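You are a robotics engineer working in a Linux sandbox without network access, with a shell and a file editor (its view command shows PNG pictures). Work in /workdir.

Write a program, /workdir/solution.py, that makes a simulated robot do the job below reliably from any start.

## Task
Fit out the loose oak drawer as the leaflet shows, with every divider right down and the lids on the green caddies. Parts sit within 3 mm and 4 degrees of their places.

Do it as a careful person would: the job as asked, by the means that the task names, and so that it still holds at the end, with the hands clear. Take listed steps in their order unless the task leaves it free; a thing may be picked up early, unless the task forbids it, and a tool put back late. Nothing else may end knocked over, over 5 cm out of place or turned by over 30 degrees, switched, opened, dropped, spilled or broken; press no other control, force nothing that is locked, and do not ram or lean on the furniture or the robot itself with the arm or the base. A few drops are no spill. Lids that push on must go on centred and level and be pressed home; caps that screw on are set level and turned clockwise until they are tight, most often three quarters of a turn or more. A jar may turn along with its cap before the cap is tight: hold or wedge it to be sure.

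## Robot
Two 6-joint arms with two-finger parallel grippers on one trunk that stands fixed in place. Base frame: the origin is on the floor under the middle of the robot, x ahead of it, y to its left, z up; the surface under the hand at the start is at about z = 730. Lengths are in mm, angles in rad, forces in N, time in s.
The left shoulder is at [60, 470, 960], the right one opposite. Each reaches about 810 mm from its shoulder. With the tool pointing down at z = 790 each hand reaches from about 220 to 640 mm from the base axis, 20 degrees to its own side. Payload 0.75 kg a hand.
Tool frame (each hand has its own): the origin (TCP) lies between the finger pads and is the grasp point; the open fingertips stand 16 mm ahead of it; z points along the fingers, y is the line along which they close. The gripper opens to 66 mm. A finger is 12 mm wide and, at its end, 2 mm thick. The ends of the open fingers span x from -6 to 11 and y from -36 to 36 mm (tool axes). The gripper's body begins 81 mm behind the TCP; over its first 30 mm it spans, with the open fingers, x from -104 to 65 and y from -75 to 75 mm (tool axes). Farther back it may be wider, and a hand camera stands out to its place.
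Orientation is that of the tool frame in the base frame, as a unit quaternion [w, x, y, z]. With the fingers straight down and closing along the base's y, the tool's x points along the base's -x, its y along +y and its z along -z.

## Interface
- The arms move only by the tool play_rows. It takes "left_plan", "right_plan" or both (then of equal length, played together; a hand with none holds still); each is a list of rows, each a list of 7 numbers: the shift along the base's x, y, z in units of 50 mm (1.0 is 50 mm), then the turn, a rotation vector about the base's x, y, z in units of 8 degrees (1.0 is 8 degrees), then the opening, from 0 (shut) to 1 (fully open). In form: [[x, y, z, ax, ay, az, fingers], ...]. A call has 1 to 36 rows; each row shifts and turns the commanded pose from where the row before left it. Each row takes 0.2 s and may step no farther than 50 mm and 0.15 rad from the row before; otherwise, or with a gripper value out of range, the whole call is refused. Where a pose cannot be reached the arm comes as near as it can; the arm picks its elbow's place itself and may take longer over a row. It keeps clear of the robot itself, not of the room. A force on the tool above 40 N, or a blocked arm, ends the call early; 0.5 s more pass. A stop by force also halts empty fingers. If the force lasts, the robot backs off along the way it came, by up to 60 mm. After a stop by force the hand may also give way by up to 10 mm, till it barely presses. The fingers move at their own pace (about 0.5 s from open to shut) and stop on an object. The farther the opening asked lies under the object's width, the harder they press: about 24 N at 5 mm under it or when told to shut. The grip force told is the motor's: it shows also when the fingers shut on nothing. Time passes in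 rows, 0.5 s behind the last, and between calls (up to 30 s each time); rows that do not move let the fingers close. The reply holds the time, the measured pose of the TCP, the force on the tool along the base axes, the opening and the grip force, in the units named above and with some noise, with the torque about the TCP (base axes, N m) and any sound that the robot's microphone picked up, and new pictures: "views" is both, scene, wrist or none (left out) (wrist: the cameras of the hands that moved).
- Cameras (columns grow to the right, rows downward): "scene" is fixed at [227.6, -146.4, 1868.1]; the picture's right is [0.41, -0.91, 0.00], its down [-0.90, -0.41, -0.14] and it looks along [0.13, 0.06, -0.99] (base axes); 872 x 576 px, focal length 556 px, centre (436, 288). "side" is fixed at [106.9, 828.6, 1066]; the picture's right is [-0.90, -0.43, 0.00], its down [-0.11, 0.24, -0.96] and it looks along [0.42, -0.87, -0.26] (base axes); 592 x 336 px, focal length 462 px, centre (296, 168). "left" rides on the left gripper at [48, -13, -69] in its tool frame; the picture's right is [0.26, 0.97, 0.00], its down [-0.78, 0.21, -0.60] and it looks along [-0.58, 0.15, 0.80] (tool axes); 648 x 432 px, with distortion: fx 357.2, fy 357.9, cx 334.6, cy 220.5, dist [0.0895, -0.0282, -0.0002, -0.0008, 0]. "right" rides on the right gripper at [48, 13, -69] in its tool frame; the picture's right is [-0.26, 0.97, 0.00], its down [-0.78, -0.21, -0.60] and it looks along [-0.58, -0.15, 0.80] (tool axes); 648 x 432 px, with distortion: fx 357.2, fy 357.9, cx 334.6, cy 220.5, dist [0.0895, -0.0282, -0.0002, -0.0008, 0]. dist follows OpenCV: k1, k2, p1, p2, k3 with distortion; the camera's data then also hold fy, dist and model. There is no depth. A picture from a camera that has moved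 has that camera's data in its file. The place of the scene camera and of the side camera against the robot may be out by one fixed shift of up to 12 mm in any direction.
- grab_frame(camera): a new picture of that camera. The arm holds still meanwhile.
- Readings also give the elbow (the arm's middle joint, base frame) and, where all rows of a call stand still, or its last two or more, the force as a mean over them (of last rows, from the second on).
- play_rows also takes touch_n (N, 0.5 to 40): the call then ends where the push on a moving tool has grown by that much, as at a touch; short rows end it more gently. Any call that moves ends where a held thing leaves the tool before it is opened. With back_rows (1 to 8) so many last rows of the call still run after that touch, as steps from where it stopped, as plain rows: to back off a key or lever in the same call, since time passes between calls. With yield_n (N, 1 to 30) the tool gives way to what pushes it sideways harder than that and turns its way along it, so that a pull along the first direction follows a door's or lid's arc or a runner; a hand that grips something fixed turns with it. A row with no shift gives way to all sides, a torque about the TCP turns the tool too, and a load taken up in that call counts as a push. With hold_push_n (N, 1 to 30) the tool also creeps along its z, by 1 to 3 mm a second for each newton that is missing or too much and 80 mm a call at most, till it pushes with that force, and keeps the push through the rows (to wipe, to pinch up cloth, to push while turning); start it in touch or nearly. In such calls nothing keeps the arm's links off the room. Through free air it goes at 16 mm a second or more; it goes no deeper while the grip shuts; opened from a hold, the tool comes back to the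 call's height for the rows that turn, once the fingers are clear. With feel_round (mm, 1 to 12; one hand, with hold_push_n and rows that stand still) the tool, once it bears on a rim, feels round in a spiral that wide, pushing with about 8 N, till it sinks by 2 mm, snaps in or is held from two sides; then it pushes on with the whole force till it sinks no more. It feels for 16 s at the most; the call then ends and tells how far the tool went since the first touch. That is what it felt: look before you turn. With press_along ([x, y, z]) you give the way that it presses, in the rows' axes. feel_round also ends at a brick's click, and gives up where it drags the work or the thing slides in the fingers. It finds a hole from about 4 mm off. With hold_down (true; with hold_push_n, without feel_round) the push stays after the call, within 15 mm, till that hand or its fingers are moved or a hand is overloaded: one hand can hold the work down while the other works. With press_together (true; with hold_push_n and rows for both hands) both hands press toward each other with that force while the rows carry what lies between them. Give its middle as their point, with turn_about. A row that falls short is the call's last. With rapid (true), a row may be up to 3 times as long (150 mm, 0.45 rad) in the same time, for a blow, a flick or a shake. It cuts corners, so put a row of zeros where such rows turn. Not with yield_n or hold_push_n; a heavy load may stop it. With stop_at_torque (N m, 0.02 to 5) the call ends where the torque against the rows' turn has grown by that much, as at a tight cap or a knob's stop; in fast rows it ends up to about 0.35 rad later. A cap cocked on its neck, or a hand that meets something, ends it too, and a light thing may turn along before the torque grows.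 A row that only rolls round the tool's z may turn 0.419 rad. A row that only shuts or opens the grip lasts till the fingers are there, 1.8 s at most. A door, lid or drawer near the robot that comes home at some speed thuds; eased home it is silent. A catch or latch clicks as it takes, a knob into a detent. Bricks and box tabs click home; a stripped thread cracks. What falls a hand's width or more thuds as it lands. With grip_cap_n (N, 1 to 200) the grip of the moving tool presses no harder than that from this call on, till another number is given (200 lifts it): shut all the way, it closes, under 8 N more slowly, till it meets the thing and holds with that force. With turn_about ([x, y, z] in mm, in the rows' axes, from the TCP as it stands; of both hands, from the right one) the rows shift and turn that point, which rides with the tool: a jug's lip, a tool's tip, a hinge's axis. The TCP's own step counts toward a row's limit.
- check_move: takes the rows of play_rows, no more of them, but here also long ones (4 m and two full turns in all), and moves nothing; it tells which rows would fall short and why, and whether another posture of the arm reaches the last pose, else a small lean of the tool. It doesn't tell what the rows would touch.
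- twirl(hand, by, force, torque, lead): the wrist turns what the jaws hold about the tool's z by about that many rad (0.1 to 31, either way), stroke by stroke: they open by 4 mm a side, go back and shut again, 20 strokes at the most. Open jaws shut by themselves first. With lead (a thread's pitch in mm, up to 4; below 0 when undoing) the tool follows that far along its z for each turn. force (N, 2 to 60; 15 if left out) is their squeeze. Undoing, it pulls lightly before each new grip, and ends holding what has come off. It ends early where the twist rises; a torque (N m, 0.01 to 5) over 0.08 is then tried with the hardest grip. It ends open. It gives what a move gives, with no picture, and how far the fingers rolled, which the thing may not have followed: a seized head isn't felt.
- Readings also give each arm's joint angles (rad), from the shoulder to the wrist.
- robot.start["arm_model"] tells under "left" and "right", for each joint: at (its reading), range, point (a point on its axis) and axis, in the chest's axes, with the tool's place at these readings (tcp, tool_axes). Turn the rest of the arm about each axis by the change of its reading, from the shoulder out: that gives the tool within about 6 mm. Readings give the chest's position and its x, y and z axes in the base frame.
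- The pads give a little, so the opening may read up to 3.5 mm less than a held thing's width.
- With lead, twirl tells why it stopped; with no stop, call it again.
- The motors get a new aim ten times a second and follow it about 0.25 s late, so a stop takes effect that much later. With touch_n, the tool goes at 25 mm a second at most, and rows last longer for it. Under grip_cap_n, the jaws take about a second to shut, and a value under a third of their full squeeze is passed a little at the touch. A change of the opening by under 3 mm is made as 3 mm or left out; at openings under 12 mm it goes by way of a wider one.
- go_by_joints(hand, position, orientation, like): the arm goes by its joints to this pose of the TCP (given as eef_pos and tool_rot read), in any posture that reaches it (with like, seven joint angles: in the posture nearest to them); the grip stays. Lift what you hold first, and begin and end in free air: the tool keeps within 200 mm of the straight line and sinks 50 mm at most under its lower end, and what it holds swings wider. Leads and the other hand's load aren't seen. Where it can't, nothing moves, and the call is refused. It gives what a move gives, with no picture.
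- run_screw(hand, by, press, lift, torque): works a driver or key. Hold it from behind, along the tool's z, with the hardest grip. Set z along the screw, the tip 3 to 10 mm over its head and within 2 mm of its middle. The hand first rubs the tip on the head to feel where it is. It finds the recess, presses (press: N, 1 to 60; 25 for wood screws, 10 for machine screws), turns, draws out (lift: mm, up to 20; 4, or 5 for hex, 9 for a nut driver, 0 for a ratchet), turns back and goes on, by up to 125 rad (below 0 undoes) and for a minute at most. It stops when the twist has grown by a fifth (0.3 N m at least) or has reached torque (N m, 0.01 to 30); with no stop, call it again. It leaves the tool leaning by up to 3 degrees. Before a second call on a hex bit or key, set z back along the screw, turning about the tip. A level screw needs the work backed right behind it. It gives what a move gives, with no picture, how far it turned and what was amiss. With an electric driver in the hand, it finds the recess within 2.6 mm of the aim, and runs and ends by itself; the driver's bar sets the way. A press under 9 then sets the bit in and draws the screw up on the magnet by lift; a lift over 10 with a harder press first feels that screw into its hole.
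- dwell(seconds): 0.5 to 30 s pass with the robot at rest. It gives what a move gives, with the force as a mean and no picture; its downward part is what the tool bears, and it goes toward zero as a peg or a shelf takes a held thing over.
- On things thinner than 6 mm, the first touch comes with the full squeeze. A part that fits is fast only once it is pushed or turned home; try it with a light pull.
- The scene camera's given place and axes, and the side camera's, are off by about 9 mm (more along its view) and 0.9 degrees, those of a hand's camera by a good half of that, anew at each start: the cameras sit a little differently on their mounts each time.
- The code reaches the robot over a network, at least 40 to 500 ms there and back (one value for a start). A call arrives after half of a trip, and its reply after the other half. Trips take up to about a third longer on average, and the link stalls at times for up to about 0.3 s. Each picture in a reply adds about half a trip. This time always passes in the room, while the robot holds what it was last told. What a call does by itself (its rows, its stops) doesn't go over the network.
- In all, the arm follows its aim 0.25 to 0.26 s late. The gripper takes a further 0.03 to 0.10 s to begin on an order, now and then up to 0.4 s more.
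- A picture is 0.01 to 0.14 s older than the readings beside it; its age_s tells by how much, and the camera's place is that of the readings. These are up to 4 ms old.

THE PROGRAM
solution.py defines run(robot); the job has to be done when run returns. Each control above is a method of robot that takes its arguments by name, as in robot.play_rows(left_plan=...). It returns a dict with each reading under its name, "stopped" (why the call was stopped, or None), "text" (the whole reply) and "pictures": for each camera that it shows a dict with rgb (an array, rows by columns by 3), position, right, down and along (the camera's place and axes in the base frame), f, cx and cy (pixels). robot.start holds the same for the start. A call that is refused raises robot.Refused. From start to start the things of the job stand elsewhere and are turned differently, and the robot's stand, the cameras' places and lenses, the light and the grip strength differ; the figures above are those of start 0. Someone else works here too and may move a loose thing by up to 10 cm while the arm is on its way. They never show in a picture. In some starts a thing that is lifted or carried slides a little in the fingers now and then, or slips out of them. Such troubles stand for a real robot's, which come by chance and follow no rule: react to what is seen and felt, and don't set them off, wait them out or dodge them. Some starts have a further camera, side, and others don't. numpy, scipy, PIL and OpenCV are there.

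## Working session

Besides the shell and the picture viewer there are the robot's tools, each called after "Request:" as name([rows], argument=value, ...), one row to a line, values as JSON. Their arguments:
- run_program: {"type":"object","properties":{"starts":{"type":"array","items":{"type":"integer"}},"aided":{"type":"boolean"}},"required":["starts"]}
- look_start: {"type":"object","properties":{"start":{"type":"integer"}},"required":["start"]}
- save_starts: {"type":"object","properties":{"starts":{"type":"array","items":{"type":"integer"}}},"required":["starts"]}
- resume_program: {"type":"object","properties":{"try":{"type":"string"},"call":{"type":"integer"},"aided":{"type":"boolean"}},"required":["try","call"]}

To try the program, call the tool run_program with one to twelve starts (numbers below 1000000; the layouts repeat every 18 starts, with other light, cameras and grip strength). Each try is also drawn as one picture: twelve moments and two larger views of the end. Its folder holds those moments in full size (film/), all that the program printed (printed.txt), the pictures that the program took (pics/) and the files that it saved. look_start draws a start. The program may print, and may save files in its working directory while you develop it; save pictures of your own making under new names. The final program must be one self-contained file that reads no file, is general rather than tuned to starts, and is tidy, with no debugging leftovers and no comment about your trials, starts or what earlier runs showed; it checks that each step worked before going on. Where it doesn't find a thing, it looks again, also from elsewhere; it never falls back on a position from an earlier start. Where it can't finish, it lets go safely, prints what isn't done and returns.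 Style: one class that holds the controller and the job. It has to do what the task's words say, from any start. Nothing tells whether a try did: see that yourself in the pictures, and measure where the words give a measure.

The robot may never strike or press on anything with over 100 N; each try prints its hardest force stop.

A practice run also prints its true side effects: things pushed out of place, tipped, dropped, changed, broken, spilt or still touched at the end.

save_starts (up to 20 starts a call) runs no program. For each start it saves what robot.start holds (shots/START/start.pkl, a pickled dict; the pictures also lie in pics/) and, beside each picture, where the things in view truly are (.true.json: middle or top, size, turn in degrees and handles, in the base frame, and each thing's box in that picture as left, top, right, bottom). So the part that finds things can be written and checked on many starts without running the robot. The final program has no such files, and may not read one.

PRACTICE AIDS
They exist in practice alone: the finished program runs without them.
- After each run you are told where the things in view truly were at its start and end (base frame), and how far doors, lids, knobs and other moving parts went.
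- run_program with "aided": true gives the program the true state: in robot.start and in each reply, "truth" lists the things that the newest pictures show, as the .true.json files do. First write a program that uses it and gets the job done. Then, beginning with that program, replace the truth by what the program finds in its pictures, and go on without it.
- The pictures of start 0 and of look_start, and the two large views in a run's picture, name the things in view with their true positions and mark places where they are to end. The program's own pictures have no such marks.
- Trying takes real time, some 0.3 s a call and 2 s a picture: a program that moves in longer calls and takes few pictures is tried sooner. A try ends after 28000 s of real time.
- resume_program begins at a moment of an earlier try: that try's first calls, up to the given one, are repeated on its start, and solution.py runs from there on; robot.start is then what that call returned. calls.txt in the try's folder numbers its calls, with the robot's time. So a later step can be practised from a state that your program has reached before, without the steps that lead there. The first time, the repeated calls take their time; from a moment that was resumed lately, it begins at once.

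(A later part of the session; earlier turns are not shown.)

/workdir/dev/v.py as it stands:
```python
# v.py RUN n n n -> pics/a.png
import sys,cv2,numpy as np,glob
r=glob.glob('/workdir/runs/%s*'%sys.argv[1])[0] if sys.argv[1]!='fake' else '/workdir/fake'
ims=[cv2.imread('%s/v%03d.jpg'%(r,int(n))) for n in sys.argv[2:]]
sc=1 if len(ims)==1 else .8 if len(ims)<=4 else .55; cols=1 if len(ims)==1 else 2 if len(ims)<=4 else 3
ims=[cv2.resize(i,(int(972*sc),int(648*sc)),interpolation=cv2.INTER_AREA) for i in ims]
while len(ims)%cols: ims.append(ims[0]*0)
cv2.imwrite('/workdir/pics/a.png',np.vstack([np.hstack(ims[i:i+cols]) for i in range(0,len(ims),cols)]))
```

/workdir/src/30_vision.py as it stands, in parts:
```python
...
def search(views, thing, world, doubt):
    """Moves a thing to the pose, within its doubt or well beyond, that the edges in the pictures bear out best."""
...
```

```bash
cd /workdir && cat > dev/lg.py <<'EOF'
# lg.py RUN a b [filter-out regex]: log lines between calls a and b
import sys,re,glob
r=glob.glob('/workdir/runs/%s*'%sys.argv[1])[0]; a,b=int(sys.argv[2]),int(sys.argv[3]); x=sys.argv[4] if len(sys.argv)>4 else 'look#|moved|sunk|sink'
for l in open(r+'/out.txt'):
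    m=re.match(r'\[(\d+) ',l)
    if m and a<=int(m[1])<=b and not re.search(x,l): print(re.sub(r'\s+',' ',l).replace('[ ','[')[:150])
EOF
python3 dev/lg.py 019_start0 86 165 'look#|moved|sunk'; echo; python3 dev/lg.py 019_start12 50 93 'sunk|sink|look#'
```

```text
[90 t224] PUT lane divider right 
[93 t234] est [0.6 -3.4 78.3 0.8 -0.4 -0.8] TRUE [1. -4.5 79. ] yaw -1.0 tilt 0.0 grip [0.2 -0.3 -3.4 -0.1 0.7 0. ] 
[96 t239] est [-2.7 2.7 54. -0.3 0.3 0.5] TRUE [-2. 0.5 54. ] yaw 0.0 tilt 1.0 grip [1.5 -0.2 -3.4 0. 0.6 0.1] 
[99 t244] sink [49. 35. 2.] from [-0.5 -0.3 47.2 -0.2 0.1 0.1] 
[101 t250] est [-0.1 1.7 38.6 1.4 -0.3 0.2] TRUE [1. -0.5 38. ] yaw 0.0 tilt 1.0 grip [1.4 -0.3 -4. 0. 1.8 -0.2] 
[104 t255] est [-2.1 -1.1 50.1 -0.5 0.7 -0.3] TRUE [-1. -3.5 50. ] yaw 0.0 tilt 1.0 grip [1.6 -0.4 -4.1 0.2 1.5 -0.1] 
[107 t260] sink [46.1 32.1 2.7] from [-2. -0.2 45.4 -0.1 0.3 0.1] 
[109 t267] est [-0.2 0.4 32.7 0.9 -0.3 0.1] TRUE [1. -1.5 32. ] yaw 0.0 tilt 0.0 grip [1.5 -0.3 -4.3 0.1 2.3 -0.1] 
[109 t267] sink [32.1 18.1 2.7] from [-0.2 0.4 32.7 0.9 -0.3 0.1] 
[111 t275] est [-0.5 0.4 19. 0.3 -0. 0.2] TRUE [0. -1.5 18. ] yaw 0.0 tilt 0.0 grip [1.6 -0.3 -5. 0.1 2.7 -0.1] 
[111 t275] sink [18.1 4.1 2.7] from [-0.5 0.4 19. 0.3 -0. 0.2] 
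[113 t282] est [-0.5 -0.2 5. -0.8 -0.4 -0.1] TRUE [0. -0.5 4. ] yaw 0.0 tilt 0.0 grip [1.3 -0.3 -5.9 -0.2 2.1 -0.1] 
[113 t282] sink [4.1 -9. 0. ] from [-0.5 -0.2 5. -0.8 -0.4 -0.1] 
[115 t286] est [0.1 2.7 1.3 1.4 -0.6 0.7] TRUE [0. 0.5 0. ] yaw 0.0 tilt 0.0 grip [1.9 -0.3 -5.3 -0.3 3.1 -0.6] 
[118 t291] est [-0.3 0.9 12.5 0.2 -0.4 0.7] TRUE [0. -0.5 11. ] yaw 0.0 tilt 1.0 grip [2. -0.2 -5.4 -0.2 3.5 -1.2] 
[121 t296] sink [8.7 -9. 3.4] from [-0.2 0.9 8.7 0.2 -0.3 0. ] 
[123 t304] est [0. 1.1 1.3 1.3 -0.3 0.7] TRUE [0. -0.5 0. ] yaw 0.0 tilt 0.0 grip [2.7 -0.6 -6.2 -0.3 4.7 -1.6] 
[125 t307] est [-0.5 1.3 13.7 0.1 0. 0.7] TRUE [0. -0.5 12. ] yaw 0.0 tilt 2.0 grip [2.7 -0.7 -6.4 -0.3 5.1 -2. ] 
[128 t312] sink [8.5 -9. 3.5] from [-0.4 1.4 10.4 0.1 0.2 -0.1] 
[131 t323] est [0.2 1.1 0.9 1.4 -0.5 0.7] TRUE [0. -0.5 0. ] yaw 0.0 tilt 0.0 grip [2.9 -0.9 -7.6 -0.5 6.4 -2.5] 
[134 t327] est [-0.6 0.9 16.5 3.8 0.1 -0.1] TRUE [-0.6 -0.4 15. ] yaw 0.0 tilt 4.0 grip [3.4 -1. -10.4 -0.4 10.3 -2.1] 
[137 t332] sink [8.2 -9. 3.5] from [-0.7 0.1 7.7 -0.2 0.3 -0.1] 
[140 t343] est [0.2 0.8 1. 1.4 -0.4 0.7] TRUE [0.4 -0.4 0. ] yaw 0.0 tilt 0.0 grip [3.8 -1. -10.4 -0.6 11.7 -2.7] 
[142 t346] est [-0.5 0.1 15.2 0.9 -0.1 -0. ] TRUE [0.4 -0.4 14. ] yaw 0.0 tilt 1.0 grip [3.5 -1.1 -11.4 -0.5 12.7 -2.4] 
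[145 t352] sink [8.3 -9. 3.5] from [-0.4 0.2 7.7 -0.1 0.3 0.1] 
[148 t362] est [0.1 0.5 0.9 1.5 -0.6 0.7] TRUE [0.4 -0.4 0. ] yaw 0.0 tilt 0.0 grip [4.3 -1.1 -12. -0.7 14.1 -2.9] 
[151 t367] est [-0. 0.9 17.4 3.9 -0.4 -0.1] TRUE [-0.6 -0.4 16. ] yaw 0.0 tilt 4.0 grip [5. -0.8 -14.8 -1.2 18. -2.6] 
[152 t369] sink [8.6 -9. 3.5] from [-0.2 -0.1 9. -0. 0. -0.1] 
[155 t380] est [0.3 0.8 0.8 1.3 -0.7 0.7] TRUE [0.4 -0.4 0. ] yaw 0.0 tilt 0.0 grip [4.9 -1.1 -14.6 -1.3 19.1 -3.2] 
[157 t383] est [-0.1 -0.1 15. 3.6 -0.7 0.1] TRUE [-0.1 -0.3 14. ] yaw 0.0 tilt 3.0 grip [4.5 -1.1 -17. -1.6 23. -3.2] 
[158 t386] sink [8.1 -9. 3.5] from [0.1 -0.6 8.4 0. 0.3 -0.1] 
[161 t397] est [0.3 -0. 0.9 0. -0.1 0.1] TRUE [0.9 -0.2 0. ] yaw 0.0 tilt 0.0 grip [5.1 -1. -17.9 -2. 23.3 -2.8] 
[165 t404] DONE lane divider est [-0.8 -0. 0.7 0.1 0.2 0.1] TRUE [-0.1 -1.2 0. ] yaw 0.0 tilt 0.0 
[165 t404] PLAN lane divider [-65. 0.] cost 2.5 slide 0 (('left', 72),) [467. 275. 759.] lean 12 cpu 0.8 

[50 t109] PUT one-slot divider left 
[53 t120] one-slot divider 0.54/137 moved [-0.5 -0.6 2.1 -0. -0. -0.7] sd [0.7 0.9 0.6 0.2 0.4 0.2] 
[53 t120] est [-6. 0.2 76.9 1. 1.9 -1.5] TRUE [-7.2 1.2 77. ] yaw -2.0 tilt 3.0 grip [-1.9 -0. -1.7 0.2 -0.1 0.8] 
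[55 t124] one-slot divider 0.60/117 moved [0.4 -0.1 -0.6 -0. -0.1 0.1] sd [0.6 0.9 0.6 0.3 0.4 0.2] 
[55 t124] est [-0.4 0. 54.4 -0.3 0.1 -0.1] TRUE [-1.2 1.4 54. ] yaw 0.0 tilt 1.0 grip [-2.1 -0.1 -1.8 0.1 -0.1 0.8] 
[60 t135] one-slot divider 0.68/87 moved [-0.5 0.4 -4.7 8.8 0.2 -0.8] sd [0.6 0.9 0.7 0.5 0.5 0.2] 
[60 t135] est [-3.7 4.2 25.9 9.2 1.3 -1. ] TRUE [-4.4 5.3 25. ] yaw -1.0 tilt 9.0 grip [-0.2 -0.4 2. 0.8 8.6 1.2] 
[63 t139] one-slot divider 0.64/101 moved [0.1 0.1 -2.2 1.9 -0.4 0.1] sd [0.6 0.8 0.5 0.3 0.6 0.2] 
[63 t139] est [-1.6 2.7 49.6 2.3 -0.1 -0.1] TRUE [-2.3 3.4 50. ] yaw 0.0 tilt 3.0 grip [1.2 -0.3 4. 0.6 10.6 1.3] 
[68 t150] one-slot divider 0.68/93 moved [-0.1 0.6 -1.2 3.6 0. -0.3] sd [0.5 0.9 0.5 0.3 0.5 0.2] 
[68 t150] est [-0.4 3.5 37.2 3.8 0.4 -0.4] TRUE [-1.3 3.4 37. ] yaw 0.0 tilt 3.0 grip [2.3 -0.7 4.8 0.8 14.4 1.5] 
[71 t155] one-slot divider 0.66/95 moved [0. -0.2 0.8 0.5 -0.4 0.4] sd [0.5 0.8 0.4 0.3 0.5 0.2] 
[71 t155] est [-1.9 -0.1 54.2 0.5 -0.1 0.1] TRUE [-2.2 0.4 54. ] yaw 0.0 tilt 0.0 grip [2.8 -0.5 5.2 0.5 15.2 1.3] 
[75 t166] one-slot divider 0.61/92 moved [0.1 -0.1 0.4 -2.3 -0.3 -0.2] sd [0.6 0.8 0.5 0.2 0.6 0.2] 
[75 t166] est [0.4 0.8 36.9 -2.4 -0.4 -0.2] TRUE [-1.2 1.4 37. ] yaw 0.0 tilt 2.0 grip [1.9 -0.3 4.8 0.1 12.8 1.5] 
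[78 t170] one-slot divider 0.61/97 moved [0.1 -0.6 2.4 -0.5 -0.4 -0. ] sd [0.5 0.8 0.4 0.2 0.5 0.2] 
[78 t170] est [0.5 -1.5 55.3 -0.6 -0.1 -0.2] TRUE [-0.2 -0.5 55. ] yaw 0.0 tilt 1.0 grip [1.8 -0.3 4.8 -0.2 12.7 1.5] 
[83 t184] one-slot divider 0.69/89 moved [-0.3 0.3 -0. 0.9 0.1 -0.2] sd [0.5 0.8 0.5 0.4 0.5 0.2] 
[83 t184] est [-0. 0.7 33.5 0.9 -0.2 -0.4] TRUE [-1.2 1.4 34. ] yaw 0.0 tilt 1.0 grip [2. -0.6 4.5 -0. 13.7 1.5] 
[85 t193] one-slot divider 0.60/86 moved [0.1 -0.3 -0.7 -0.4 -0. 0.1] sd [0.6 0.9 0.4 0.2 0.6 0.2] 
[85 t193] est [-0.1 0.4 19.2 -0.3 -0.3 0. ] TRUE [-1.2 1.4 19. ] yaw 0.0 tilt 1.0 grip [2. -0.5 5. -0.1 13.2 1.5] 
[87 t203] one-slot divider 0.61/78 moved [-0.1 0.5 -0.2 0.5 0.2 -0.1] sd [0.6 1. 0.6 0.5 0.6 0.2] 
[87 t203] est [0.3 0.5 5.8 0.5 -0.2 -0.2] TRUE [0.8 0.5 6. ] yaw 0.0 tilt 1.0 grip [2.1 -0.4 4.7 0.1 13.7 1.5] 
[89 t207] one-slot divider 0.77/59 moved [0.4 -0.3 -0.4 1. 0.1 0.2] sd [0.6 1. 0.5 0.5 0.6 0.2] 
[89 t207] est [0.5 -0.6 -0.3 0.5 -0.3 -0.2] TRUE [0.8 -0.5 0. ] yaw 0.0 tilt 0.0 grip [2.3 -0.3 5.2 0.1 14.6 1.4] 
[93 t213] one-slot divider 0.67/127 moved [-2.4 0.1 0.5 -0.9 -0.2 -0.3] sd [0.6 1.5 0.7 0.4 0.5 0.2] 
[93 t213] DONE one-slot divider est [0.6 -16.2 0.4 -0.5 -0.5 0.2] TRUE [0.3 -1.5 0. ] yaw 0.0 tilt 0.0 
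[93 t213] PLAN lane divider [65. 0.] cost 3.2 slide 0 (('left', 72),) [468. 220. 759.] lean 12 cpu 1.1 
```

```bash
cd /workdir && python3 dev/lg.py 019_start12 85 93 'sunk|sink|est|moved'; python3 dev/lg.py 019_start0 123 123 'sunk|sink|est|moved';  python3 dev/lg.py 019_start12 144 246 'sunk|sink|look|moved' | cut -c1-105 | head -24
```

```text
[85 t193] look#32 left agree 0.88/91 cam [-0.1 0.1 -0.2 0. 0. -0. ] drawer 0.93/258 [0.2 0.1 -0.1] 
[85 t193] look#33 right agree 0.83/258 cam [-0. -0.1 0.1 -0. 0. 0. ] drawer 0.93/258 [0.2 0.1 -0.1] 
[87 t203] look#34 left agree 0.84/76 cam [0. 0. -0.1 -0. 0. 0. ] drawer 0.95/228 [-0.3 0.6 -0. ] 
[87 t203] look#35 right agree 0.86/235 cam [-0.1 -0. 0.1 -0. 0. 0. ] drawer 0.95/228 [-0.3 0.6 -0. ] 
[89 t207] look#36 left agree 0.84/64 cam [0.1 0.2 0.1 0. -0.1 -0. ] drawer 0.95/219 [0. -0.2 0. ] 
[89 t207] look#37 right agree 0.93/219 cam [-0.1 -0.1 0.1 -0. 0. 0. ] drawer 0.95/219 [0. -0.2 0. ] 
[93 t213] look#38 left agree 0.85/153 cam [0.7 -0.3 -0.1 -0. -0. 0.1] drawer 0.93/258 [-1.7 15.7 -0.7] 
[93 t213] look#39 right agree 0.82/238 cam [0.3 -1.2 0.2 -0.1 0. 0. ] drawer 0.93/258 [-1.7 15.7 -0.7] 
[93 t213] PLAN lane divider [65. 0.] cost 3.2 slide 0 (('left', 72),) [468. 220. 759.] lean 12 cpu 1.1 
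[123 t304] look#48 left agree 0.96/282 cam [0.2 -0.1 0.1 -0.1 -0. 0. ] drawer 0.95/211 [-0.1 0.1 -0.1] 
[123 t304] look#49 right agree 0.86/54 cam [-0.1 0. -0.2 -0. 0. -0. ] drawer 0.95/211 [-0.1 0.1 -0.1] 
[144 t347] DONE lane divider est [-0. -0.9 0.4 -0.3 -0.6 -0.1] TRUE [0.4 -1.1 0. ] yaw 0.0 tilt 0.0 
[144 t347] PLAN lane divider [-65. 0.] cost 1.6 slide 0 (('left', 69),) [468. 275. 759.] lean 0 cpu 0.7 
[156 t368] PUT lane divider left 
[159 t377] est [-4.1 3.5 67.6 1.5 1.8 -0.1] TRUE [-4.1 3.9 69. ] yaw 0.0 tilt 3.0 grip [1.2 0.1 0.8 0.5 -
[162 t382] est [1.7 0.2 57. 0.5 0.1 0.6] TRUE [1.2 -0.9 60. ] yaw 0.0 tilt 0.0 grip [2.2 0.3 2.3 0.7 0.4 
[167 t392] est [2.3 0.1 42.3 0.2 -0.7 0.2] TRUE [1.3 -2.9 47. ] yaw 0.0 tilt 1.0 grip [4. 0.7 3.8 0.3 1.2
[170 t397] est [-1.1 -0.1 52.3 0.2 0. -0.4] TRUE [-2.7 -3.1 57. ] yaw -1.0 tilt 1.0 grip [4.4 0.8 4.2 0.3
[175 t408] est [2. 1.2 39.7 -0.6 -0.4 -0.3] TRUE [0.3 -3.9 45. ] yaw -1.0 tilt 2.0 grip [6.1 0.9 4.5 0.2 
[177 t411] est [1.6 -0.3 52.5 -0.3 -0.1 -0. ] TRUE [0.4 -4.9 58. ] yaw -1.0 tilt 2.0 grip [6.2 1. 4.3 0.2
[182 t424] est [1.6 4.4 30.6 1.3 0.3 0.4] TRUE [0.2 -0.9 37. ] yaw 0.0 tilt 1.0 grip [6.1 1.2 4.8 0.3 1.7
[184 t433] est [1.5 5.1 21.3 -2.2 0.3 0.4] TRUE [0.1 0.1 28. ] yaw 0.0 tilt 4.0 grip [6.5 1.5 2.3 0.2 -0.
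[187 t438] est [1.8 4.9 32.3 0.9 0.4 0.4] TRUE [0.2 -0.9 39. ] yaw 0.0 tilt 1.0 grip [6.4 1.4 2.3 0.3 -0.
[192 t450] est [-8.3 -0.2 25.2 -3.5 0. -2.5] TRUE [-10. -6.1 32. ] yaw -3.0 tilt 6.0 grip [7.6 0.5 0.4 0.
[195 t455] est [-6.3 -4.1 43.5 -0.2 0.3 -0.4] TRUE [-7.9 -10.1 50. ] yaw -1.0 tilt 2.0 grip [7.1 1. 0.3 0
[200 t468] est [0.8 0.2 28.1 -2.8 -0.4 -0.3] TRUE [-1. -5.8 35. ] yaw -1.0 tilt 5.0 grip [7.5 1. -2.5 0.4
[203 t473] est [0.8 -0.1 42.8 0.2 -0.1 -0. ] TRUE [-1. -6.8 50. ] yaw -1.0 tilt 2.0 grip [7.3 1.1 -2.4 0.
[208 t486] est [2. 1.5 28.1 -1.9 0.1 -0.3] TRUE [-0.1 -4.8 35. ] yaw -1.0 tilt 5.0 grip [7.7 1. -4. 0.3 -
[211 t490] est [1.5 -4.3 46. -1.2 -0.2 0.3] TRUE [-0.8 -10.8 53. ] yaw -1.0 tilt 4.0 grip [7.5 1.4 -3.9 0
[216 t503] est [1.8 -1.1 29.7 -2.7 0. 0. ] TRUE [0.1 -7.8 37. ] yaw -1.0 tilt 5.0 grip [7.9 1.3 -6.1 0.6 
[219 t507] est [-1.9 3.4 45.3 -0.3 -0.3 -0.5] TRUE [-4.1 -3.9 52. ] yaw -1.0 tilt 3.0 grip [8.2 1.3 -6.2 
[224 t518] est [-0.6 2.6 24.8 -2.8 -0.1 -0.5] TRUE [-3.1 -3.9 32. ] yaw -1.0 tilt 6.0 grip [8.6 1. -8.9 0
[226 t525] est [-1.4 7.7 19. -4.6 -0.4 -0.7] TRUE [-4.2 0.1 27. ] yaw -2.0 tilt 8.0 grip [9.9 0.6 -12.5 0
[229 t530] est [0.3 11.1 38.2 -2.2 -0. 1.1] TRUE [-3.7 2.7 54. ] yaw -1.0 tilt 12.0 grip [9.9 0.9 -13.8 0
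[234 t540] est [-2.6 10.3 25.4 -1.1 -0.4 -1.1] TRUE [-4.6 0.6 33. ] yaw -1.0 tilt 5.0 grip [10.5 -0.9 -15
```

```bash
cd /workdir && cat > dev/cl.py <<'EOF'
# cl.py RUN a b [name]: raw calls
import pickle,numpy as np,sys,glob,re
st,c=pickle.load(open(glob.glob('/workdir/runs/%s*'%sys.argv[1])[0]+'/calls.pkl','rb')); name=sys.argv[4] if len(sys.argv)>4 else 'loose oak drawer'
o=int(re.match(r'\[(\d+)',open(glob.glob('/workdir/runs/%s*'%sys.argv[1])[0]+'/out.txt').readlines()[-1])[1])-len(c)
for i in range(int(sys.argv[2]),int(sys.argv[3])+1):
    n,k,q=c[i-1-o]; h='left' if 'left_plan' in k else 'right'
    print(i,h[0],len(k[h+'_plan']),'t%.0f'%q['time'],q[h+'_eef_pos'],'w',q[h+'_gripper_width'],'F',np.round(q[h+'_wrist_force']).astype(int),(q['stopped'] or '')[:60],*[ (x['centre'],x['yaw'],x['tilt']) for x in q.get('truth') or [] if x['name']==name and q.get('pictures')], np.round(np.sum(k[h+'_plan'],0)[:3]*50).astype(int))
EOF
python3 dev/cl.py 019_start12 31 39; python3 dev/cl.py 019_start12 89 93; python3 - <<'EOF'
import pickle
st,c=pickle.load(open('runs/019_start12/calls.pkl','rb')); last=None
for i,(n,k,q) in enumerate(c):
    for x in q.get('truth') or []:
        if q.get('pictures') and x['name']=='loose oak drawer' and (x['centre'],x['yaw'],x['tilt'])!=last: last=(x['centre'],x['yaw'],x['tilt']); print(i+1,[int(v) for v in last[0]],int(last[1]),last[2],end='; ')
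EOF
```

```text
31 r 1 t76 [339.2, -101.6, 795.7] w 33.9 F [2 1 3]  [ 0  0 -4]
32 r 2 t78 [338.6, -101.5, 794.4] w 11.8 F [2 1 8]  [0 0 0]
33 r 17 t82 [240.8, -104.8, 794.3] w 11.8 F [13  8  0]  [-108    2    8]
34 r 1 t83 [230.7, -104.9, 794.5] w 11.8 F [12  8 -2]  [-10   0   0]
35 r 2 t84 [230.7, -104.9, 794.5] w 11.8 F [ 4  6 -7]  [ 9 -3  0]
36 r 2 t85 [229.7, -104.9, 794.5] w 33.9 F [ 3  5 -4]  [0 0 0]
37 r 7 t87 [226.3, -106.1, 859.8] w 33.9 F [ 0  0 -6]  [-2  1 73]
38 r 10 t90 [346.7, -253.7, 1058.8] w 65.8 F [ 1  1 -4]  [ 117 -156  196]
39 r 1 t91 [346.8, -253.7, 1059.2] w 65.8 F [ 1  1 -4]  ([363.0, -82.0, 789.0], 178.0, 0) [0 0 0]
89 l 1 t207 [369.1, -64.0, 781.5] w 7.0 F [-1  4 10]  ([362.0, -81.0, 789.0], 178.0, 0) [0 0 0]
90 l 2 t209 [369.1, -64.0, 781.6] w 7.0 F [ 3 -3  4]  [ 1 -3 11]
91 l 2 t210 [367.6, -63.3, 780.0] w 16.2 F [-1  0  3]  [0 0 0]
92 l 5 t212 [363.6, -40.0, 816.7] w 16.2 F [  7 -16 -10]  [ 2 26 59]
93 l 1 t213 [363.5, -39.7, 816.8] w 16.2 F [  6 -15 -10]  ([361.0, -64.0, 789.0], 177.0, 0) [0 0 0]
2 [470, -75, 789] 180 0; 39 [363, -82, 789] 178 0; 87 [362, -81, 789] 178 0; 93 [361, -64, 789] 177 0; 95 [361, -63, 789] 177 0; 134 [361, -64, 789] 177 0; 136 [362, -64, 789] 177 0; 138 [362, -65, 789] 177 0; 192 [362, -71, 789] 178 0; 226 [362, -70, 789] 178 0; 229 [352, -59, 789] 176 0; 234 [349, -55, 789] 176 0; 237 [344, -51, 789] 177 0; 242 [329, -29, 789] 177 0; 
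```

```bash
cd /workdir && python3 dev/lg.py 019_start12 159 184 'sunk|sink|est' | cut -c1-120 | head -16; n=$(python3 dev/lg.py 019_start12 182 182 'xx' | grep -o "look#[0-9]*" | cut -c6-); python3 dev/v.py 019_start12 $n && cp pics/a.png pics/b.png; python3 dev/v.py 019_start0 48 49; python3 -c "
import cv2,numpy as np
cv2.imwrite('pics/a.png',np.vstack([cv2.imread('pics/b.png'),cv2.imread('pics/a.png')]))"
```

```text
[159 t377] look#68 left agree 0.89/152 cam [-0.3 -0.1 -0.2 -0. -0. -0. ] drawer 0.94/358 [-0.3 -0.1 -0.1] 
[159 t377] look#69 right agree 0.93/368 cam [0. 0. 0.1 0. 0. 0.1] drawer 0.94/358 [-0.3 -0.1 -0.1] 
[159 t377] lane divider 0.85/137 moved [-0.1 1.2 -1.2 -0.2 0.5 -0.4] sd [0.5 1. 0.5 0.6 0.3 0.2] 
[162 t382] look#70 left agree 0.84/156 cam [-0.1 -0.1 -0.1 0.1 -0. -0. ] drawer 0.92/330 [0.2 -0.2 -0.1] 
[162 t382] look#71 right agree 0.95/331 cam [0. 0. 0. 0. 0. 0.] drawer 0.92/330 [0.2 -0.2 -0.1] 
[162 t382] lane divider 0.88/137 moved [0.3 0.8 -1. 0.5 0.1 0.1] sd [0.6 1.2 0.9 0.7 0.3 0.2] 
[167 t392] look#72 left agree 0.84/142 cam [-0.1 -0. 0.3 0. -0.1 -0. ] drawer 0.93/304 [-0. -0.1 0.1] 
[167 t392] look#73 right agree 0.96/317 cam [0.1 -0.2 0.2 0. -0. -0. ] drawer 0.93/304 [-0. -0.1 0.1] 
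[167 t392] lane divider 0.89/135 moved [0.7 1.7 -1.2 0.7 -0.5 0.1] sd [0.6 1.1 0.8 0.7 0.3 0.2] 
[170 t397] look#74 left agree 0.83/156 cam [0. 0. -0. 0.1 -0. 0. ] drawer 0.92/321 [0. -0. -0.] 
[170 t397] look#75 right agree 0.95/325 cam [0. -0.1 0.1 0. -0. -0. ] drawer 0.92/321 [0. -0. -0.] 
[170 t397] lane divider 0.88/141 moved [-0.7 0.6 0. 0.1 0. -0. ] sd [0.6 1. 0.7 0.7 0.3 0.2] 
[175 t408] look#76 left agree 0.86/144 cam [0. -0. 0.1 0. -0. -0. ] drawer 0.93/311 [0.1 -0. 0.1] 
[175 t408] look#77 right agree 0.95/325 cam [-0. -0.1 0.1 0. 0. -0. ] drawer 0.93/311 [0.1 -0. 0.1] 
[175 t408] lane divider 0.89/136 moved [0.4 1.7 -0. -0.1 -0.2 0.1] sd [0.5 0.9 0.5 0.6 0.3 0.2] 
[177 t411] look#78 left agree 0.86/154 cam [0.1 -0.1 0.1 0.1 0. 0. ] drawer 0.93/326 [0. 0.1 -0.1] 
```

View /workdir/pics/a.png

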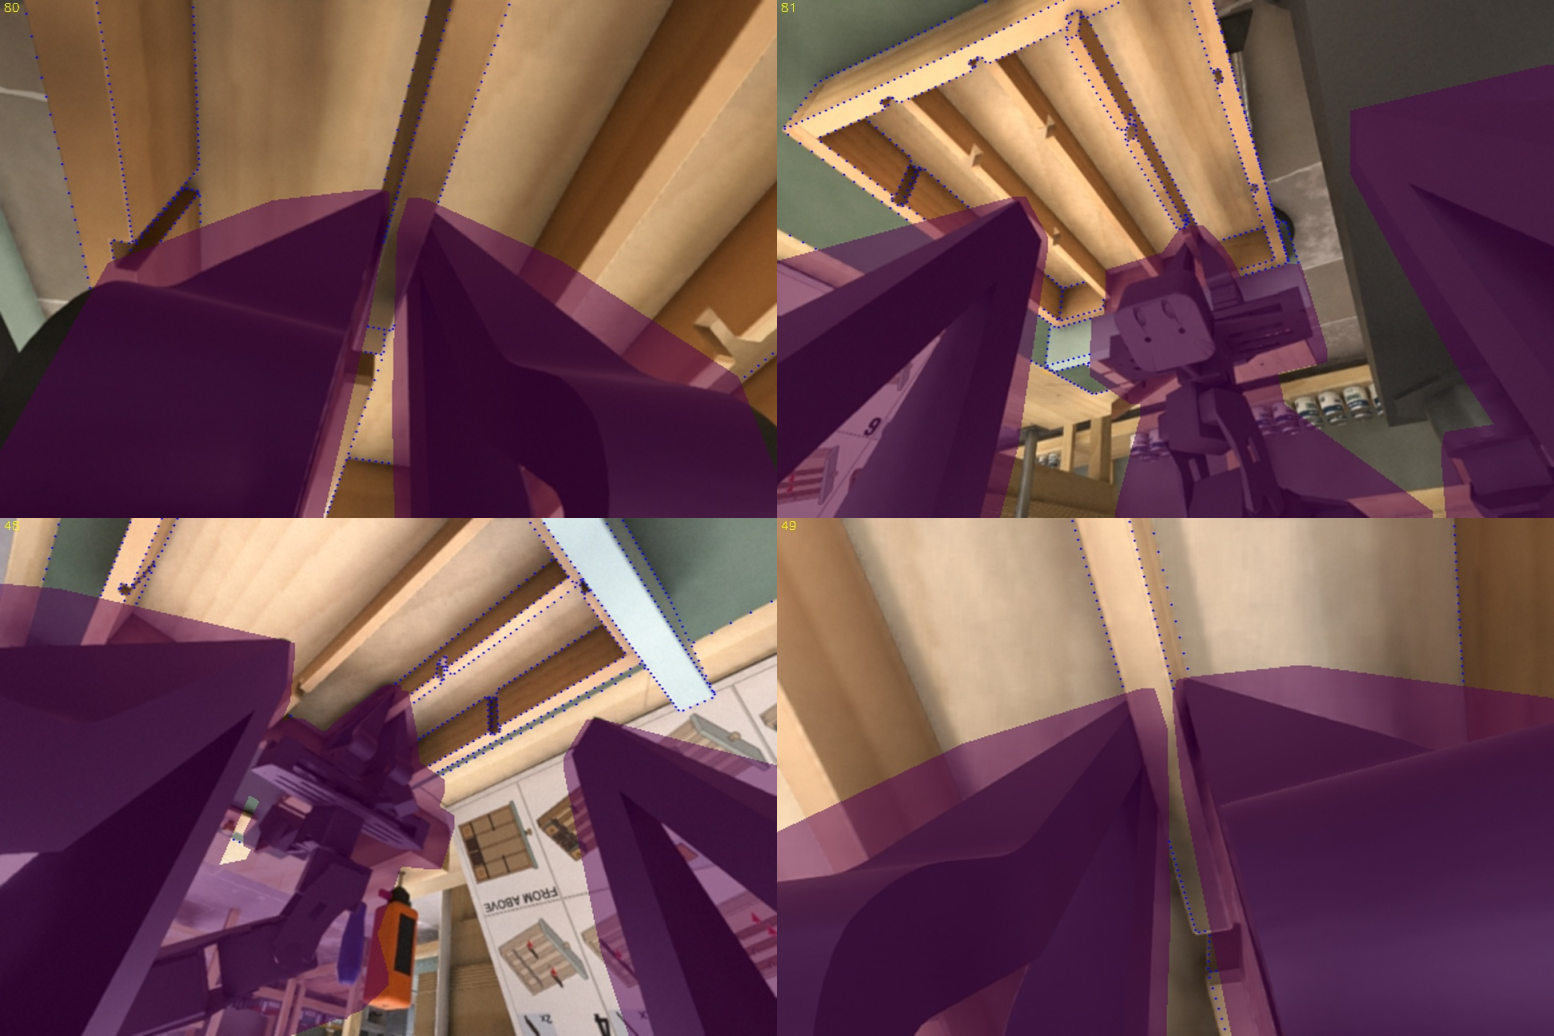

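```bash
cd /workdir; wc -l src/* dev/*; cat src/10_geometry.py src/20_shapes.py
```

```text
       64 src/10_geometry.py
      168 src/20_shapes.py
      159 src/25_arm.py
      257 src/30_vision.py
      150 src/35_planning.py
      497 src/50_job.py
       60 dev/base.py
       58 dev/bundle.py
     2578 dev/cal1.pkl
   409480 dev/cal2.pkl
   409447 dev/cal3.pkl
        7 dev/cl.py
       14 dev/e1.py
       23 dev/e2.py
       13 dev/e3.py
       25 dev/e4.py
       11 dev/e5.py
       18 dev/e6.py
       57 dev/fake.py
       20 dev/jt.py
        6 dev/lg.py
       56 dev/lib.py
       10 dev/mk.py
       15 dev/mont.py
       27 dev/replay.py
        9 dev/t1.py
        8 dev/t10.py
       17 dev/t11.py
       13 dev/t12.py
       30 dev/t13.py
        8 dev/t14.py
        9 dev/t15.py
       13 dev/t16.py
       26 dev/t17.py
       14 dev/t18.py
       25 dev/t2.py
       30 dev/t20.py
       15 dev/t21.py
       21 dev/t22.py
       13 dev/t23.py
       23 dev/t24.py
       21 dev/t25.py
       26 dev/t3.py
       13 dev/t4.py
       16 dev/t5.py
       10 dev/t6.py
       34 dev/t7.py
       11 dev/t8.py
       31 dev/t9.py
        8 dev/v.py
      147 dev/vis0.py
      100 dev/wrap.py
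        6 dev/x1.py
       16 dev/x2.py
       24 dev/x3.py
       10 dev/x4.py
       11 dev/x5.py
       23 dev/x6.py
   824001 total
import heapq
import itertools
from types import SimpleNamespace as Record

import cv2
import numpy as np
from scipy.linalg import block_diag
from scipy.spatial.transform import Rotation

# ---------------------------------------------------------------- poses (4 x 4 matrices, mm)

X, Y, Z = np.eye(3)


def pose(position=(0, 0, 0), axes=np.eye(3)):
    matrix = np.eye(4)
    matrix[:3, :3], matrix[:3, 3] = axes, position
    return matrix


def turn(axis, degrees):
    """The pose that turns about an axis through the origin."""
    return pose(axes=cv2.Rodrigues(np.asarray(axis, float) * np.radians(degrees))[0])


def inverse(matrix):
    return pose(-matrix[:3, 3] @ matrix[:3, :3], matrix[:3, :3].T)


def place(matrix, points):
    """Points of a frame in the frame's parent; the matrix may be a stack."""
    return points @ np.swapaxes(matrix[..., :3, :3], -1, -2) + (
        matrix[:3, 3] if matrix.ndim == 2 else matrix[..., None, :3, 3])


def moved(matrix, step):
    """The pose after a shift and a turn about its own origin, both in base axes."""
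    return pose(matrix[:3, 3] + step[:3], cv2.Rodrigues(np.array(step[3:], float))[0] @ matrix[:3, :3])


def offset(matrix, origin):
    """The step that `moved` needs to get from origin to matrix."""
    spin = Rotation.from_matrix(matrix[:3, :3] @ origin[:3, :3].T).as_rotvec()
    return np.r_[matrix[:3, 3] - origin[:3, 3], spin]


def unit(vectors):
    return vectors / np.maximum(np.linalg.norm(vectors, axis=-1, keepdims=True), 1e-9)


def spread(mm, degrees):
    """The covariance of a pose with these standard deviations of its shifts and turns."""
    return np.diag(np.r_[np.broadcast_to(mm, 3), np.radians(np.broadcast_to(degrees, 3))] ** 2)


def carried(covariance, frame, point):
    """A covariance given in a frame's own axes, as it shows at a point in base axes."""
    transfer = np.kron(np.eye(2), frame[:3, :3])
    transfer[:3, 3:] = np.cross(frame[:3, :3].T, point - frame[:3, 3]).T
    return transfer @ covariance @ transfer.T


def block(xs, ys, zs):
    return np.array(list(itertools.product(xs, ys, zs)), float)

# ---------------------------------------------------------------- the things, as unions of boxes

OAK, PLY, WALNUT, PAINT, FELT, BRASS, UNKNOWN = range(7)
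TOP_COLOUR = np.array([[215, 172, 132], [222, 195, 155], [118, 82, 74], [160, 190, 190],
                       [78, 98, 88], [215, 175, 70], [128, 128, 128]], float)
SIDE_COLOUR = np.array([[150, 108, 70], [150, 120, 80], [62, 40, 35], [92, 114, 108],
                        [120, 105, 75], [170, 120, 35], [128, 128, 128]], float)

BOARD_TOP = 739.0        # height of the kit board, the plane that all measuring refers to
BOARD_THICK = 9.0
FLOOR, RIM = 10.0, 55.0  # the drawer's floor and the top of its walls, over its underside
LANES = (-65.0, 0.0, 65.0)
SHORT_ROW, LONG_ROW, CELL_ROW = 30.0, -74.0, -106.5
GROOVE = 4.6             # half the width of grooves and notches


def carve(boxes, cut):
    """What is left of boxes (rows of low and high corner) outside the cut."""
    left = []
    for box in boxes:
        if (np.minimum(box[1], cut[1]) <= np.maximum(box[0], cut[0])).any():
            left.append(box)
            continue
        box = box.copy()
        for axis in (2, 0, 1):
            for side, sticks_out in enumerate((box[0, axis] < cut[0, axis], box[1, axis] > cut[1, axis])):
                if sticks_out:
                    piece = box.copy()
                    piece[1 - side, axis] = box[side, axis] = cut[side, axis]
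                    left.append(piece)
    return left


def creases(boxes):
    """The straight edges of a union of boxes, as pairs of end points."""
    ticks = [np.unique(boxes[:, :, axis]) for axis in range(3)]
    full = np.zeros([len(t) + 1 for t in ticks], int)
    for box in boxes:
        full[tuple(slice(*np.searchsorted(ticks[a], box[:, a]) + 1) for a in range(3))] = 1
    edges = []
    for a, b, c in ((0, 1, 2), (1, 2, 0), (2, 0, 1)):
        cells = full.transpose(a, b, c)
        code = cells[:, :-1, :-1] + 2 * cells[:, 1:, :-1] + 4 * cells[:, :-1, 1:] + 8 * cells[:, 1:, 1:]
        code[np.isin(code, (3, 5, 10, 12, 15))] = 0
        for j, k in zip(*np.nonzero(code.any(0))):
            changes = np.flatnonzero(np.diff(code[:, j, k]))
            for first, last in zip(changes, changes[1:]):
                if code[first + 1, j, k]:
                    edge = np.empty((2, 3))
                    edge[:, a], edge[:, b], edge[:, c] = ticks[a][[first, last]], ticks[b][j], ticks[c][k]
                    edges.append(edge)
    return np.array(edges)


def corners(limits):
    return np.array(limits, float).reshape(3, 2).T


def skin(boxes, pitch):
    """Points on the surfaces of boxes."""
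    points = []
    for box in boxes:
        grid = block(*[np.linspace(low, high, int(np.ceil((high - low) / pitch)) + 1) for low, high in box.T])
        points.append(grid[((grid == box[0]) | (grid == box[1])).any(1)])
    return np.concatenate(points)


def make_shape(kind, solids, cuts=(), rounded=(), turns=1):
    """Solids are (material, x0, x1, y0, y1, z0, z1); the rounded ones show no straight edges.
    The shape looks the same in so many `turns` about its upright axis."""
    boxes, materials = [], []
    for material, *limits in solids:
        pieces = [corners(limits)]
        for cut in cuts:
            pieces = carve(pieces, corners(cut))
        boxes += pieces
        materials += [material] * len(pieces)
    edges = creases(np.array(boxes))
    boxes = np.array(boxes + [corners(limits) for _, *limits in rounded])
    materials = np.array(materials + [solid[0] for solid in rounded])
    return Record(kind=kind, boxes=boxes, materials=materials, edges=edges,
                  bounds=np.array([boxes[:, 0].min(0), boxes[:, 1].max(0)]),
                  solids=np.array([corners(limits) for _, *limits in (*solids, *rounded)]),
                  skin=skin([corners(solids[0][1:])], 3) if kind.endswith("divider") else None,
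                  outline=skin([corners(limits) for _, *limits in (*solids, *rounded)], 18),
                  symmetries=[turn(Z, 360 * k / turns) for k in range(turns)])


def divider_shape(kind, material, length, notches, z0, z1, turns=1):
    return make_shape(kind, [(material, -length / 2, length / 2, -4, 4, -16, 16)],
                      [(x - GROOVE, x + GROOVE, -4, 4, z0, z1) for x in notches], turns=turns)


def caddy_shape(kind, material):
    return make_shape(kind, [(material, -27, 27, -27, 27, -29, 29)], [(-22, 22, -22, 22, -29, 29)],
                      [(UNKNOWN, -22, 22, -22, 22, -29, -24)], turns=4)


SHAPES = {shape.kind: shape for shape in (
    make_shape("drawer",
               [(PLY, -126, 126, -135, 135, 0, FLOOR), (OAK, -138, 138, -147, -135, 0, RIM),
                (OAK, -138, 138, 135, 147, 0, RIM), (OAK, -138, -126, -135, 135, 0, RIM),
                (OAK, 126, 138, -135, 135, 0, RIM), (PAINT, -147, 147, 147, 165, 0, 100)],
               [(x - GROOVE, x + GROOVE, -140, 140, FLOOR, RIM) for x in LANES]
               + [(-131, 131, y - GROOVE, y + GROOVE, FLOOR, RIM) for y in (SHORT_ROW, LONG_ROW)],
               [(BRASS, -14, 14, 165, 194, 44, 72)]),
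    make_shape("board",
               [(FELT, -189, 189, -459, 459, -BOARD_THICK, 0), (PLY, -126, -104, 235, 440, 0, 14),
                (PLY, 89, 111, 235, 440, 0, 14), (PLY, 90, 130, -305, -205, 0, 14)],
               [(-130, 130, y - 5, y + 5, 4, 14) for y in (-285, -225, 255, 310, 365, 420)]),
    divider_shape("lane divider", OAK, 278, (-SHORT_ROW, -LONG_ROW), 0, 16),
    divider_shape("one-slot divider", OAK, 278, (-LONG_ROW,), 0, 16),
    divider_shape("long divider", WALNUT, 260, LANES, -16, 0, turns=2),
    divider_shape("short divider", WALNUT, 75, (27.5,), -16, 0),
    caddy_shape("green caddy", PAINT),
    caddy_shape("walnut caddy", WALNUT),
    make_shape("lid", [(OAK, -27, 27, -27, 27, 0, 5), (OAK, -21, 21, -21, 21, -8, 0)], (),
               [(BRASS, -7.5, 7.5, -7.5, 7.5, 5, 23)], turns=4))}
TABLE = make_shape("table", [(PLY, -210, 420, -620, 640, -40, -BOARD_THICK)])
BACKDROP = make_shape("leaflet and tool block",
                      [(UNKNOWN, 215, 260, -130, 300, -9, 100), (UNKNOWN, 245, 360, -130, 300, 100, 270),
                       (UNKNOWN, 219, 289, -360, -170, -9, 55), (UNKNOWN, 232, 276, -255, -200, 55, 220),
                       (UNKNOWN, 236, 272, -335, -295, 55, 200)])

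# The places of the leaflet, step by step: the kind of part and its pose in the drawer.
ALONG_LANE = turn(Z, -90)
STEPS = [[("one-slot divider", pose([0, 0, FLOOR + 16]) @ ALONG_LANE)]
         + [("lane divider", pose([x, 0, FLOOR + 16]) @ ALONG_LANE) for x in (LANES[2], LANES[0])],
         [("long divider", pose([0, LONG_ROW, FLOOR + 16]))],
         [("short divider", pose([x, SHORT_ROW, FLOOR + 16]) @ turn(Z, 180 * (x > 0))) for x in (92.5, -92.5)],
         [("green caddy", pose([x, CELL_ROW, FLOOR + 29])) for x in (97.5, -97.5)]
         + [("walnut caddy", pose([x, CELL_ROW, FLOOR + 29])) for x in (32.5, -32.5)],
         [("lid", pose([x, CELL_ROW, FLOOR + 58])) for x in (97.5, -97.5)]]


def make_thing(shape, where):
    return Record(shape=shape, kind=shape.kind, pose=where)


def cast(things, eye, directions):
    """For rays from one point: the distance to the first surface, its material and how far it faces up."""
    count = len(directions)
    reach, material, up = np.full(count, np.inf), np.full(count, UNKNOWN), np.ones(count)
    for thing in things:
        start = place(inverse(thing.pose), eye)
        slopes = 1 / (directions @ thing.pose[:3, :3] + 1e-12)
        planes = (thing.shape.bounds - start)[:, None] * slopes
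        near = np.flatnonzero((planes.min(0).max(1) < np.minimum(planes.max(0).min(1), reach))
                              & (planes.max(0).min(1) > 0))
        planes = (thing.shape.boxes - start).transpose(1, 0, 2)[:, None] * slopes[near, None]
        entries = np.minimum(*planes)
        enter, leave = entries.max(2), np.maximum(*planes).min(2)
        enter[(enter >= leave) | (enter < 0)] = np.inf
        box = enter.argmin(1)
        hit = np.flatnonzero(enter.min(1) < reach[near])
        rays, box = near[hit], box[hit]
        face = entries[hit, box].argmax(1)
        reach[rays], material[rays] = enter[hit, box], thing.shape.materials[box]
        up[rays] = -np.sign(slopes[rays, face]) * thing.pose[2, face]
    return reach, material, up


def shade(material, up):
    """The usual colour of a surface."""
    lit = np.clip((up - 0.2) / 0.6, 0, 1)[..., None]
    return lit * TOP_COLOUR[material] + (1 - lit) * SIDE_COLOUR[material]
```

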